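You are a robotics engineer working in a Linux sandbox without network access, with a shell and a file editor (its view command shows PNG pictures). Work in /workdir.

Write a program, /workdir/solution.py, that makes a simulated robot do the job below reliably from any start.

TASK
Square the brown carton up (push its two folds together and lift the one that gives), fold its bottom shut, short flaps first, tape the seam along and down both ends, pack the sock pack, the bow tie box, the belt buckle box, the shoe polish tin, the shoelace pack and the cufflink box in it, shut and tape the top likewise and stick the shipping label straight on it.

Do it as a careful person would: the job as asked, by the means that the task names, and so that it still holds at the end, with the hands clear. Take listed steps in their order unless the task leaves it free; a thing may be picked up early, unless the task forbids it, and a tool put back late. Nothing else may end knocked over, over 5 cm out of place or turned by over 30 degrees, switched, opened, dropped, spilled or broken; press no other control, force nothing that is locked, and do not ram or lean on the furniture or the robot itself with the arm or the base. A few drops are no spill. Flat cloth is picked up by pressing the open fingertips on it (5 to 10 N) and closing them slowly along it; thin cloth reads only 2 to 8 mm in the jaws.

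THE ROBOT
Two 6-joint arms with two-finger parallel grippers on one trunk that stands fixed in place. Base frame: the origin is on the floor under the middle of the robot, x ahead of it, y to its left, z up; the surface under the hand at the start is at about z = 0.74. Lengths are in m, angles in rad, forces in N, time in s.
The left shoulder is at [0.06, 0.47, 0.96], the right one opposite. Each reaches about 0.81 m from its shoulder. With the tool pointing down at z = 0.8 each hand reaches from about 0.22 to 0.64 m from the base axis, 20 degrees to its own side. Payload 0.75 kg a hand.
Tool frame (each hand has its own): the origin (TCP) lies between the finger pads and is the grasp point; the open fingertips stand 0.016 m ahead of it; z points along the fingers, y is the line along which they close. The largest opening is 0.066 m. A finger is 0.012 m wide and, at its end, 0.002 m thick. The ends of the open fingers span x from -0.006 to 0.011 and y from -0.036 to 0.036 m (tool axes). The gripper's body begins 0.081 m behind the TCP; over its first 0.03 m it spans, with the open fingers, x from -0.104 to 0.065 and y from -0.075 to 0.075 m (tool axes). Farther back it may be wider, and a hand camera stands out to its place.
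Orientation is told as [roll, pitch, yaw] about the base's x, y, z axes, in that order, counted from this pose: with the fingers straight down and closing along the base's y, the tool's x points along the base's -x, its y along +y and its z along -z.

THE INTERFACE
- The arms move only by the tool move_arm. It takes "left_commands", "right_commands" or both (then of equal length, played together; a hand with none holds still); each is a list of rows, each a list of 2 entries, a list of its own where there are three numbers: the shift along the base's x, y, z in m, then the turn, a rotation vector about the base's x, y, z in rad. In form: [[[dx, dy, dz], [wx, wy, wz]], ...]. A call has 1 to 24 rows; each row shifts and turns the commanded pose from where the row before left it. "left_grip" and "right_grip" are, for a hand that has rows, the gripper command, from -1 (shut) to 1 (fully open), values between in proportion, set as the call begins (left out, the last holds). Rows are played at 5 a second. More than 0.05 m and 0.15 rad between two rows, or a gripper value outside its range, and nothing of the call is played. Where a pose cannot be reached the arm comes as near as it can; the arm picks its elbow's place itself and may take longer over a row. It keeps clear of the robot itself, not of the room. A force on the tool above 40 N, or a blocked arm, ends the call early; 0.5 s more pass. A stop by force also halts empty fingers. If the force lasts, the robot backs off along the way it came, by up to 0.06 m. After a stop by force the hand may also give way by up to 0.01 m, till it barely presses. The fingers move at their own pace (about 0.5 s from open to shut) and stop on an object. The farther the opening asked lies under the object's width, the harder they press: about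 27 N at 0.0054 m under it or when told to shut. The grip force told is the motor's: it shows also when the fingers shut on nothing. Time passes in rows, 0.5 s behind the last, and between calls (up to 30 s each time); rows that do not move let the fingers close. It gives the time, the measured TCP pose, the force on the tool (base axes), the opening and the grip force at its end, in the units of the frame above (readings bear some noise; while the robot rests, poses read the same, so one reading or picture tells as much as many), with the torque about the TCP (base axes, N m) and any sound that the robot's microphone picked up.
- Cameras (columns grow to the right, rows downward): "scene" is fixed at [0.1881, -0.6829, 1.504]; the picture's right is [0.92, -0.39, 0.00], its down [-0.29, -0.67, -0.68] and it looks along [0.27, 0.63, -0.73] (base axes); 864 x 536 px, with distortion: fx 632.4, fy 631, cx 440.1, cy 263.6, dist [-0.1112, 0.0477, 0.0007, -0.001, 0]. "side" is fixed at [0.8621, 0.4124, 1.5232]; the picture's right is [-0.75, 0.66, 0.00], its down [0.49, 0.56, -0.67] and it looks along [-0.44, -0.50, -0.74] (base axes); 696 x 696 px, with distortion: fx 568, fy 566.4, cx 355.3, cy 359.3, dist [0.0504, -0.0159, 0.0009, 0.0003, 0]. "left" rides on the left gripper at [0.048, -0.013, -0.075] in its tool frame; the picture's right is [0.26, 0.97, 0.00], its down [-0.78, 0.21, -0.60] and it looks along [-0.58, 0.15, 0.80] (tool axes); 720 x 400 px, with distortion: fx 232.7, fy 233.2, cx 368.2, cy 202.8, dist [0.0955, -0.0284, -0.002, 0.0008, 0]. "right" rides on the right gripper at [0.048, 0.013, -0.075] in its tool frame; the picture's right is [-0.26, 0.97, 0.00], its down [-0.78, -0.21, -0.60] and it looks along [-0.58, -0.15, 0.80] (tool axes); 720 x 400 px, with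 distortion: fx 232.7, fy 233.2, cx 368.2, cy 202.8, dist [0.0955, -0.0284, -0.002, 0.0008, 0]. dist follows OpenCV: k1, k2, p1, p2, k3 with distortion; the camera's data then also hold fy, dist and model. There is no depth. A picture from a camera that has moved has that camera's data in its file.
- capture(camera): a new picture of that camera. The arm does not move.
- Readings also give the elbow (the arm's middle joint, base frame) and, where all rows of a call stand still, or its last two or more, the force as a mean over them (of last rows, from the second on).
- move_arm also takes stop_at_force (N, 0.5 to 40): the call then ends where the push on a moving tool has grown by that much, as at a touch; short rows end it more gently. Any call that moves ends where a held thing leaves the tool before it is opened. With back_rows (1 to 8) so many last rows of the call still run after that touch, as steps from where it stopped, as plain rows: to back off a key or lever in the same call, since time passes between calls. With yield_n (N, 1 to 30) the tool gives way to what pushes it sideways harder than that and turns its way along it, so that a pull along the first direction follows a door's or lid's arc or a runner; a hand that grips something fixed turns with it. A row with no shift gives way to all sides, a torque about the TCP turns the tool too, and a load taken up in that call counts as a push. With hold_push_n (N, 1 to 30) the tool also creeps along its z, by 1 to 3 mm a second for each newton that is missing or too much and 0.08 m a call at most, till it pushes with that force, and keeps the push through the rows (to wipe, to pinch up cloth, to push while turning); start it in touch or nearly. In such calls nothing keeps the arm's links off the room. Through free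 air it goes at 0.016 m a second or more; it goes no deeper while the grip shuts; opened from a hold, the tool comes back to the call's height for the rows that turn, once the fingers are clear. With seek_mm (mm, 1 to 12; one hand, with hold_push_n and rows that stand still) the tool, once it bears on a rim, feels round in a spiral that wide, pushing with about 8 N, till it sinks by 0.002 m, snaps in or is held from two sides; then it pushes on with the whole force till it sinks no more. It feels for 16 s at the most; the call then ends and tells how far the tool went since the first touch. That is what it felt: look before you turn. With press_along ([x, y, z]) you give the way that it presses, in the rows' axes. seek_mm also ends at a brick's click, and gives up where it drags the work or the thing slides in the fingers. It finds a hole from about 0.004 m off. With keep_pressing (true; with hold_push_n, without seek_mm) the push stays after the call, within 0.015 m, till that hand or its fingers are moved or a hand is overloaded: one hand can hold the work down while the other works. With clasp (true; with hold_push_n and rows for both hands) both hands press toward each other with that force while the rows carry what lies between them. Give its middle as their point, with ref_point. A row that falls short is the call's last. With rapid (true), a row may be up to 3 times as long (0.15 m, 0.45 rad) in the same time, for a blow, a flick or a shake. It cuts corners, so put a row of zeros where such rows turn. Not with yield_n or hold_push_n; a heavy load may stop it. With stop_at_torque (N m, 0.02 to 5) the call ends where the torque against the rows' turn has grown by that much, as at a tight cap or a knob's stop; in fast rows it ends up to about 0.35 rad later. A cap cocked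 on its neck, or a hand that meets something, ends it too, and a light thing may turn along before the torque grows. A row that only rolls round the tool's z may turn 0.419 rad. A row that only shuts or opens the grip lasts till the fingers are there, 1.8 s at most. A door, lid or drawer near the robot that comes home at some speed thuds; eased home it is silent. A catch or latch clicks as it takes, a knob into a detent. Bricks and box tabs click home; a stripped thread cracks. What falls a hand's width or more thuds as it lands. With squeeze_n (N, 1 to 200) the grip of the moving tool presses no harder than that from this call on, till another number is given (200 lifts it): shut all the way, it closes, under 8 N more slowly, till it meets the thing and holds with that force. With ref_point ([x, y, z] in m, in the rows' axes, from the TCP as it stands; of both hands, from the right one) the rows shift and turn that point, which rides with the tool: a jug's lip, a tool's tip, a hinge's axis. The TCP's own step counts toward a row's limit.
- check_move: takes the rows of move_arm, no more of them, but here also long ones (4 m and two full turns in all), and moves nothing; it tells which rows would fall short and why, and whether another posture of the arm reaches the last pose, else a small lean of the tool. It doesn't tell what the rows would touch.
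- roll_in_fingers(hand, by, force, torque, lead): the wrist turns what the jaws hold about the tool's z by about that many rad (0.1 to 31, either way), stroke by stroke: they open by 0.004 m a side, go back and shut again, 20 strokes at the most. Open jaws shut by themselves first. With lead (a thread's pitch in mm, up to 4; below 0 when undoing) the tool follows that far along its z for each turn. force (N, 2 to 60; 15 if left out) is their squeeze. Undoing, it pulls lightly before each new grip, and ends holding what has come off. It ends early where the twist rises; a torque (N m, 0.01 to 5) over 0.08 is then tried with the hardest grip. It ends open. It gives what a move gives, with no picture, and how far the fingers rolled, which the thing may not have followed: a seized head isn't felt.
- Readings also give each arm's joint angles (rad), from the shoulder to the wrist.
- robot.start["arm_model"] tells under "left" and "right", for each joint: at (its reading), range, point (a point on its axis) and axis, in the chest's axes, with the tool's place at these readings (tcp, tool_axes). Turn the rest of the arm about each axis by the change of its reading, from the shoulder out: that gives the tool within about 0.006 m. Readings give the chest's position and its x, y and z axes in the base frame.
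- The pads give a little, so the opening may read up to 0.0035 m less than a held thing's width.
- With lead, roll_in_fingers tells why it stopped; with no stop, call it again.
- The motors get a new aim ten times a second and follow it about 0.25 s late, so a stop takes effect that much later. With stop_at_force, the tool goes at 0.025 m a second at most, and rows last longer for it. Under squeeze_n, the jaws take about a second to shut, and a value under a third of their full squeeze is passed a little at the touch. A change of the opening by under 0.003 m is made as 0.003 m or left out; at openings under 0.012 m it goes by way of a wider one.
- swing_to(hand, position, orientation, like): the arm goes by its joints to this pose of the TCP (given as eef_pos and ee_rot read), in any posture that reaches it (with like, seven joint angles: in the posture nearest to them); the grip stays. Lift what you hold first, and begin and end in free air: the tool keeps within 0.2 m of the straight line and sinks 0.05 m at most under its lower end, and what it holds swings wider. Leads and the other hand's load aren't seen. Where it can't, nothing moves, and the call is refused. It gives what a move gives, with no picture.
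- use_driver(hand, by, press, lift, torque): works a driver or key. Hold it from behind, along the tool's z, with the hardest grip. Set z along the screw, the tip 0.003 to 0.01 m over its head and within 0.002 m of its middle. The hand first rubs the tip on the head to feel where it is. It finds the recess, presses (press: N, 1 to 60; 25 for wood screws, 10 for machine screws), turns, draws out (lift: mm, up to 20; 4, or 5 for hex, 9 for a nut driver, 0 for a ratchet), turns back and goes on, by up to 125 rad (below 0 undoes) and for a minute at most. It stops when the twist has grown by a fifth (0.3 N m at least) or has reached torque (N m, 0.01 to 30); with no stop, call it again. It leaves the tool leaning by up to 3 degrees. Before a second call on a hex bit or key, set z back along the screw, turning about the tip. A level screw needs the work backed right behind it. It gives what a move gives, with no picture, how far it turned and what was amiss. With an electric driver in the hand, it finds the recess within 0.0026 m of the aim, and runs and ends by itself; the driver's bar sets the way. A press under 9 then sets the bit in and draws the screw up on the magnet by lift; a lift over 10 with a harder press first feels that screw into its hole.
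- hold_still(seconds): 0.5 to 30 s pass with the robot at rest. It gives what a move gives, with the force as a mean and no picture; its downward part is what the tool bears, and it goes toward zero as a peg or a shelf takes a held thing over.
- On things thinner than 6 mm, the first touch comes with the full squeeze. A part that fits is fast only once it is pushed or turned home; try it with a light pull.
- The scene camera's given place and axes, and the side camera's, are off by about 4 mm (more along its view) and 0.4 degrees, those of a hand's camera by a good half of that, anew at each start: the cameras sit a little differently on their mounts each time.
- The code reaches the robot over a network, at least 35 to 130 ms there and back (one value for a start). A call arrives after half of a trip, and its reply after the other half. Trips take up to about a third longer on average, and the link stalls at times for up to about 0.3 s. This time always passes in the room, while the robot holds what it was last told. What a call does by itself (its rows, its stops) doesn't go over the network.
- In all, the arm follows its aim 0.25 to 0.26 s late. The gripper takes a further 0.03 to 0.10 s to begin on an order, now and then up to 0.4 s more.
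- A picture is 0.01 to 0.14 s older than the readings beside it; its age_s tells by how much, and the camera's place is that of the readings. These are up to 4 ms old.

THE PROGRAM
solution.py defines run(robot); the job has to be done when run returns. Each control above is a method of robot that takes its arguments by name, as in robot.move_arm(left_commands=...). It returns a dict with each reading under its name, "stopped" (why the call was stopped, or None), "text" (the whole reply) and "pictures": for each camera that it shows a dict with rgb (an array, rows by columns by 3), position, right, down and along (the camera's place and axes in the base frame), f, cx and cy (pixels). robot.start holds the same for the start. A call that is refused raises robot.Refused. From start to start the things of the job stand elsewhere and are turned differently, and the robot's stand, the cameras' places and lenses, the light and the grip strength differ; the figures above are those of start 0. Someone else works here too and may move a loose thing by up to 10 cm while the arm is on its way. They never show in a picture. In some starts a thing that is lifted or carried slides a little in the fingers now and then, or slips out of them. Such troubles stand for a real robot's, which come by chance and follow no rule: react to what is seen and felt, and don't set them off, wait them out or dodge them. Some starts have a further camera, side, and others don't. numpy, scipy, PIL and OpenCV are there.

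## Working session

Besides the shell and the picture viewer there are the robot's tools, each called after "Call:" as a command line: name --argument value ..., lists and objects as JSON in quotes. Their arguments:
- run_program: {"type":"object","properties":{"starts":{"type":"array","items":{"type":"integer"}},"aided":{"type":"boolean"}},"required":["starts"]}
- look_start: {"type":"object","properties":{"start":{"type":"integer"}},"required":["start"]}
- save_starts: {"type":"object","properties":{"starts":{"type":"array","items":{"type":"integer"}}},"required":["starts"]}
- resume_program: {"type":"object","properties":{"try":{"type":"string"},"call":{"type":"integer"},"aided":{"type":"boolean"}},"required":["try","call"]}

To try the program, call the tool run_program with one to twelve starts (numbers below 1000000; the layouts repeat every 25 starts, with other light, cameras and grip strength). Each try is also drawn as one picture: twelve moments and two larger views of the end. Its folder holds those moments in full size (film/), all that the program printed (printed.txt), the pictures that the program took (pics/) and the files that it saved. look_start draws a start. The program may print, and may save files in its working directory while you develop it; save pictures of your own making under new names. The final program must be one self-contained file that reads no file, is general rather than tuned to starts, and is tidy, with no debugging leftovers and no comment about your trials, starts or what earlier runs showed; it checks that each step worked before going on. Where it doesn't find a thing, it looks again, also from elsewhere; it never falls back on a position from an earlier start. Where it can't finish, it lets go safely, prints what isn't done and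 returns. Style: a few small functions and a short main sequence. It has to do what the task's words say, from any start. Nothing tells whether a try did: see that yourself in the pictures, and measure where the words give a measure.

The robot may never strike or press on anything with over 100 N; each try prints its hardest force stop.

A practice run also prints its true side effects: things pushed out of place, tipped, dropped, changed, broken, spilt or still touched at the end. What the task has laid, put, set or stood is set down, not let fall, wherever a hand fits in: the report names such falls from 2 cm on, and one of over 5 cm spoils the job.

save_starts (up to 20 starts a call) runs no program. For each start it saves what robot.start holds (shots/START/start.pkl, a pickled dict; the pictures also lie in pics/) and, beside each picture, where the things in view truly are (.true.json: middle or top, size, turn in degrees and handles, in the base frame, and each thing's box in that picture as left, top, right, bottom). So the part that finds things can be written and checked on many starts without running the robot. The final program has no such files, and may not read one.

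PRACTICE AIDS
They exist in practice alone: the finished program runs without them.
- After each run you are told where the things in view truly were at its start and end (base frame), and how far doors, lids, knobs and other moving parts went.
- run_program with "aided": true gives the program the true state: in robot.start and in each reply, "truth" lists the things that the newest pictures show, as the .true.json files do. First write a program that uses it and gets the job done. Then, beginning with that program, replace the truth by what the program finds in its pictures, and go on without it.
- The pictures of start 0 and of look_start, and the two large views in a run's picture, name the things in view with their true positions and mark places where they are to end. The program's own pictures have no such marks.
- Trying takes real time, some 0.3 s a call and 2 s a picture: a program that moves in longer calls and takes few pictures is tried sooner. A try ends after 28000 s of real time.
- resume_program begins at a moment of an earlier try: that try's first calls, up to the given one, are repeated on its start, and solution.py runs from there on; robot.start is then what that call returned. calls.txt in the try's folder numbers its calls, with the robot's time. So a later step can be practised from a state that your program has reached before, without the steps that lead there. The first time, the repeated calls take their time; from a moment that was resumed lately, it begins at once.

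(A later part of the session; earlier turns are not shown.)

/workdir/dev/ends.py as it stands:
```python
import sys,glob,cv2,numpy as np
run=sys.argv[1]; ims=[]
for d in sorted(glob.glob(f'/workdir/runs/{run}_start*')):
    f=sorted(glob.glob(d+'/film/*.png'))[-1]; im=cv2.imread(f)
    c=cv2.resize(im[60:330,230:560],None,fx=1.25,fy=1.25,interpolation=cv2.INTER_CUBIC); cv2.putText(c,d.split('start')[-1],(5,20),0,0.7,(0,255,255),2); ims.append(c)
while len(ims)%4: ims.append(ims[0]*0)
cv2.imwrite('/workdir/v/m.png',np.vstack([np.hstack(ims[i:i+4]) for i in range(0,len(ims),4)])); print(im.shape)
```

Call:
run_program --starts '[281,282]' --aided false

```text
start 281: the program ran to its end; ended at 2157 s after 1134 calls; force stops 0; side effects: none; picture: runs/123_start281/film.png
truly, at the start (base frame, m): brown carton middle [0.386, -0.121, 0.742], turned -79.0 degrees; sock pack middle [0.336, 0.082, 0.759], turned 123.0 degrees; brown carton inside top [0.34, -0.13, 0.828], turned -79.0 degrees; bow tie box middle [0.462, 0.098, 0.753], turned -94.0 degrees; belt buckle box middle [0.444, 0.243, 0.752], turned -89.0 degrees; shoe polish tin middle [0.564, 0.219, 0.751], turned -71.0 degrees; shoelace pack middle [0.567, 0.129, 0.75], turned 35.0 degrees; cufflink box middle [0.336, 0.225, 0.755], turned -75.0 degrees; shipping label middle [0.681, 0.146, 0.815], turned -80.0 degrees; brown carton left wall middle [0.379, -0.087, 0.749], turned to 2.0 degrees (shut 90.0, open 0.0); brown carton left bottom flap middle [0.289, -0.104, 0.749], turned to 0.0 degrees (shut 90.0, open 0.0); brown carton front bottom flap middle [0.291, -0.139, 0.742], turned to 0.0 degrees (shut 90.0, open 0.0); brown carton left top flap middle [0.47, -0.069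, 0.749], turned to 0.0 degrees (shut 90.0, open 0.0); brown carton front top flap middle [0.481, -0.103, 0.742], turned to 0.0 degrees (shut 90.0, open 0.0); brown carton back wall middle [0.418, -0.288, 0.752], turned to 178.0 degrees (shut 90.0, open 0.0); brown carton back bottom flap middle [0.324, -0.306, 0.752], turned to 0.0 degrees (shut 90.0, open 0.0)
truly, at the end (base frame, m): brown carton middle [0.429, -0.002, 0.795], turned -32.0 degrees; sock pack middle [0.407, -0.046, 0.766], turned 148.0 degrees; brown carton inside top [0.383, -0.076, 0.748], turned -32.0 degrees; bow tie box middle [0.365, -0.104, 0.76], turned 140.0 degrees; belt buckle box middle [0.403, -0.044, 0.797], turned 147.0 degrees; shoe polish tin middle [0.406, -0.044, 0.82], turned -131.0 degrees; shoelace pack middle [0.366, -0.102, 0.783], turned -26.0 degrees; cufflink box middle [0.368, -0.105, 0.808], turned -122.0 degrees; shipping label middle [0.409, -0.041, 0.85], turned -123.0 degrees; lifeboat middle [0.355, 0.715, 0.748], turned -100.0 degrees; ship cabin middle [0.37, 0.865, 0.759], turned -82.0 degrees; model cannon middle [0.356, 0.582, 0.751], turned -115.0 degrees; large sail middle [0.405, 0.982, 0.784], turned -90.0 degrees
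truly, parts that move: brown carton left wall turns from 90 (shut) to 0 (open) degrees: 2 at the start, 2 to 135 on the way, 89.3 at the end; brown carton left bottom flap turns from 90 (shut) to 0 (open) degrees: 0 at the start, 0 to 155.6 on the way, 89.7 at the end; brown carton front bottom flap turns from 90 (shut) to 0 (open) degrees: 0 at the start, -38.4 to 90.6 on the way, 90 at the end; brown carton left top flap turns from 90 (shut) to 0 (open) degrees: 0 at the start, 0 to 159.7 on the way, 94.5 at the end; brown carton front top flap turns from 90 (shut) to 0 (open) degrees: 0 at the start, -42.4 to 90.5 on the way, 90.5 at the end; brown carton back wall turns from 90 (shut) to 0 (open) degrees: 178 at the start, 45 to 178 on the way, 90.7 at the end; brown carton back bottom flap turns from 90 (shut) to 0 (open) degrees: 0 at the start, -42.4 to 90.6 on the way, 90 at the end; brown carton right wall turns from 90 (shut) to 0 (open) degrees: 2 at the start, 2 to 135 on the way, 89.3 at the end

start 282: the program ran to its end; ended at 2726 s after 1514 calls; force stops 0; side effects: none; picture: runs/123_start282/film.png
truly, at the start (base frame, m): brown carton middle [0.43, -0.135, 0.742], turned -90.0 degrees; sock pack middle [0.305, 0.07, 0.759], turned -87.0 degrees; brown carton inside top [0.383, -0.135, 0.828], turned -90.0 degrees; bow tie box middle [0.39, 0.07, 0.753], turned -92.0 degrees; belt buckle box middle [0.39, 0.177, 0.752], turned -87.0 degrees; shoe polish tin middle [0.493, 0.037, 0.751], turned -67.0 degrees; shoelace pack middle [0.596, -0.021, 0.75], turned -93.0 degrees; cufflink box middle [0.31, 0.2, 0.755], turned 180.0 degrees; shipping label middle [0.59, 0.125, 0.815], turned -90.0 degrees; small sail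 middle [0.355, 0.281, 0.779], turned -90.0 degrees; small sail middle [0.355, 0.336, 0.779], turned -90.0 degrees; brown carton left bottom flap middle [0.338, -0.1, 0.749], turned to 0.0 degrees (shut 90.0, open 0.0); brown carton front bottom flap middle [0.334, -0.135, 0.742], turned to 0.0 degrees (shut 90.0, open 0.0); brown carton left wall middle [0.43, -0.1, 0.749], turned to 2.0 degrees (shut 90.0, open 0.0); topmast middle [0.49, 0.255, 0.783], turned -70.0 degrees; sail stand middle [0.355, 0.335, 0.77], turned -90.0 degrees
truly, at the end (base frame, m): brown carton middle [0.426, -0.009, 0.795], turned -33.0 degrees; sock pack middle [0.398, -0.054, 0.766], turned -32.0 degrees; brown carton inside top [0.379, -0.081, 0.748], turned -33.0 degrees; bow tie box middle [0.361, -0.111, 0.76], turned -28.0 degrees; belt buckle box middle [0.406, -0.054, 0.797], turned 140.0 degrees; shoe polish tin middle [0.399, -0.052, 0.82], turned -31.0 degrees; shoelace pack middle [0.36, -0.111, 0.783], turned 146.0 degrees; cufflink box middle [0.366, -0.113, 0.808], turned 60.0 degrees; shipping label middle [0.405, -0.047, 0.85], turned -123.0 degrees; ship cabin middle [0.32, 0.815, 0.759], turned -82.0 degrees; lifeboat middle [0.305, 0.665, 0.748], turned -100.0 degrees; large sail middle [0.355, 0.931, 0.784], turned -90.0 degrees; model cannon middle [0.306, 0.532, 0.751], turned -115.0 degrees; sail stand middle [0.355, 0.985, 0.775], turned -90.0 degrees; ship hull middle [0.5, 0.645, 0.791], turned -90.0 degrees
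truly, parts that move: brown carton left bottom flap turns from 90 (shut) to 0 (open) degrees: 0 at the start, 0 to 163.4 on the way, 89.7 at the end; brown carton front bottom flap turns from 90 (shut) to 0 (open) degrees: 0 at the start, -37 to 90.7 on the way, 90 at the end; brown carton left wall turns from 90 (shut) to 0 (open) degrees: 2 at the start, 2 to 91.8 on the way, 89.8 at the end; brown carton back bottom flap turns from 90 (shut) to 0 (open) degrees: 0 at the start, -42.1 to 90.7 on the way, 90 at the end; brown carton back wall turns from 90 (shut) to 0 (open) degrees: 178 at the start, 45 to 178 on the way, 90.2 at the end; brown carton right wall turns from 90 (shut) to 0 (open) degrees: 2 at the start, 2 to 135 on the way, 89.8 at the end; brown carton right bottom flap turns from 90 (shut) to 0 (open) degrees: -0 at the start, -0 to 159 on the way, 89.9 at the end; brown carton back top flap turns from 90 (shut) to 0 (open) degrees: 0 at the start, -36.6 to 90.6 on the way, 90 at the end
```

```bash
cd /workdir; cmp solution.py final_122.py && echo same; python3 dev/tapes.py 123; cp v/m.png v/t1.png; python3 dev/ends.py 123; python3 -c "
import cv2,numpy as np
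a=cv2.imread('v/t1.png'); b=cv2.imread('v/m.png'); b=cv2.resize(b,(a.shape[1],int(b.shape[0]*a.shape[1]/b.shape[1]))); cv2.imwrite('v/z.png',np.vstack([a,b]))"
```

```text
same
281 [(542, 'lrs'), (1055, 'lrlls')]
282 [(627, 'lrrrllrs'), (774, 'lrs'), (1272, 'lrrrllrs'), (1432, 'lrlls')]
(400, 640, 3)
```

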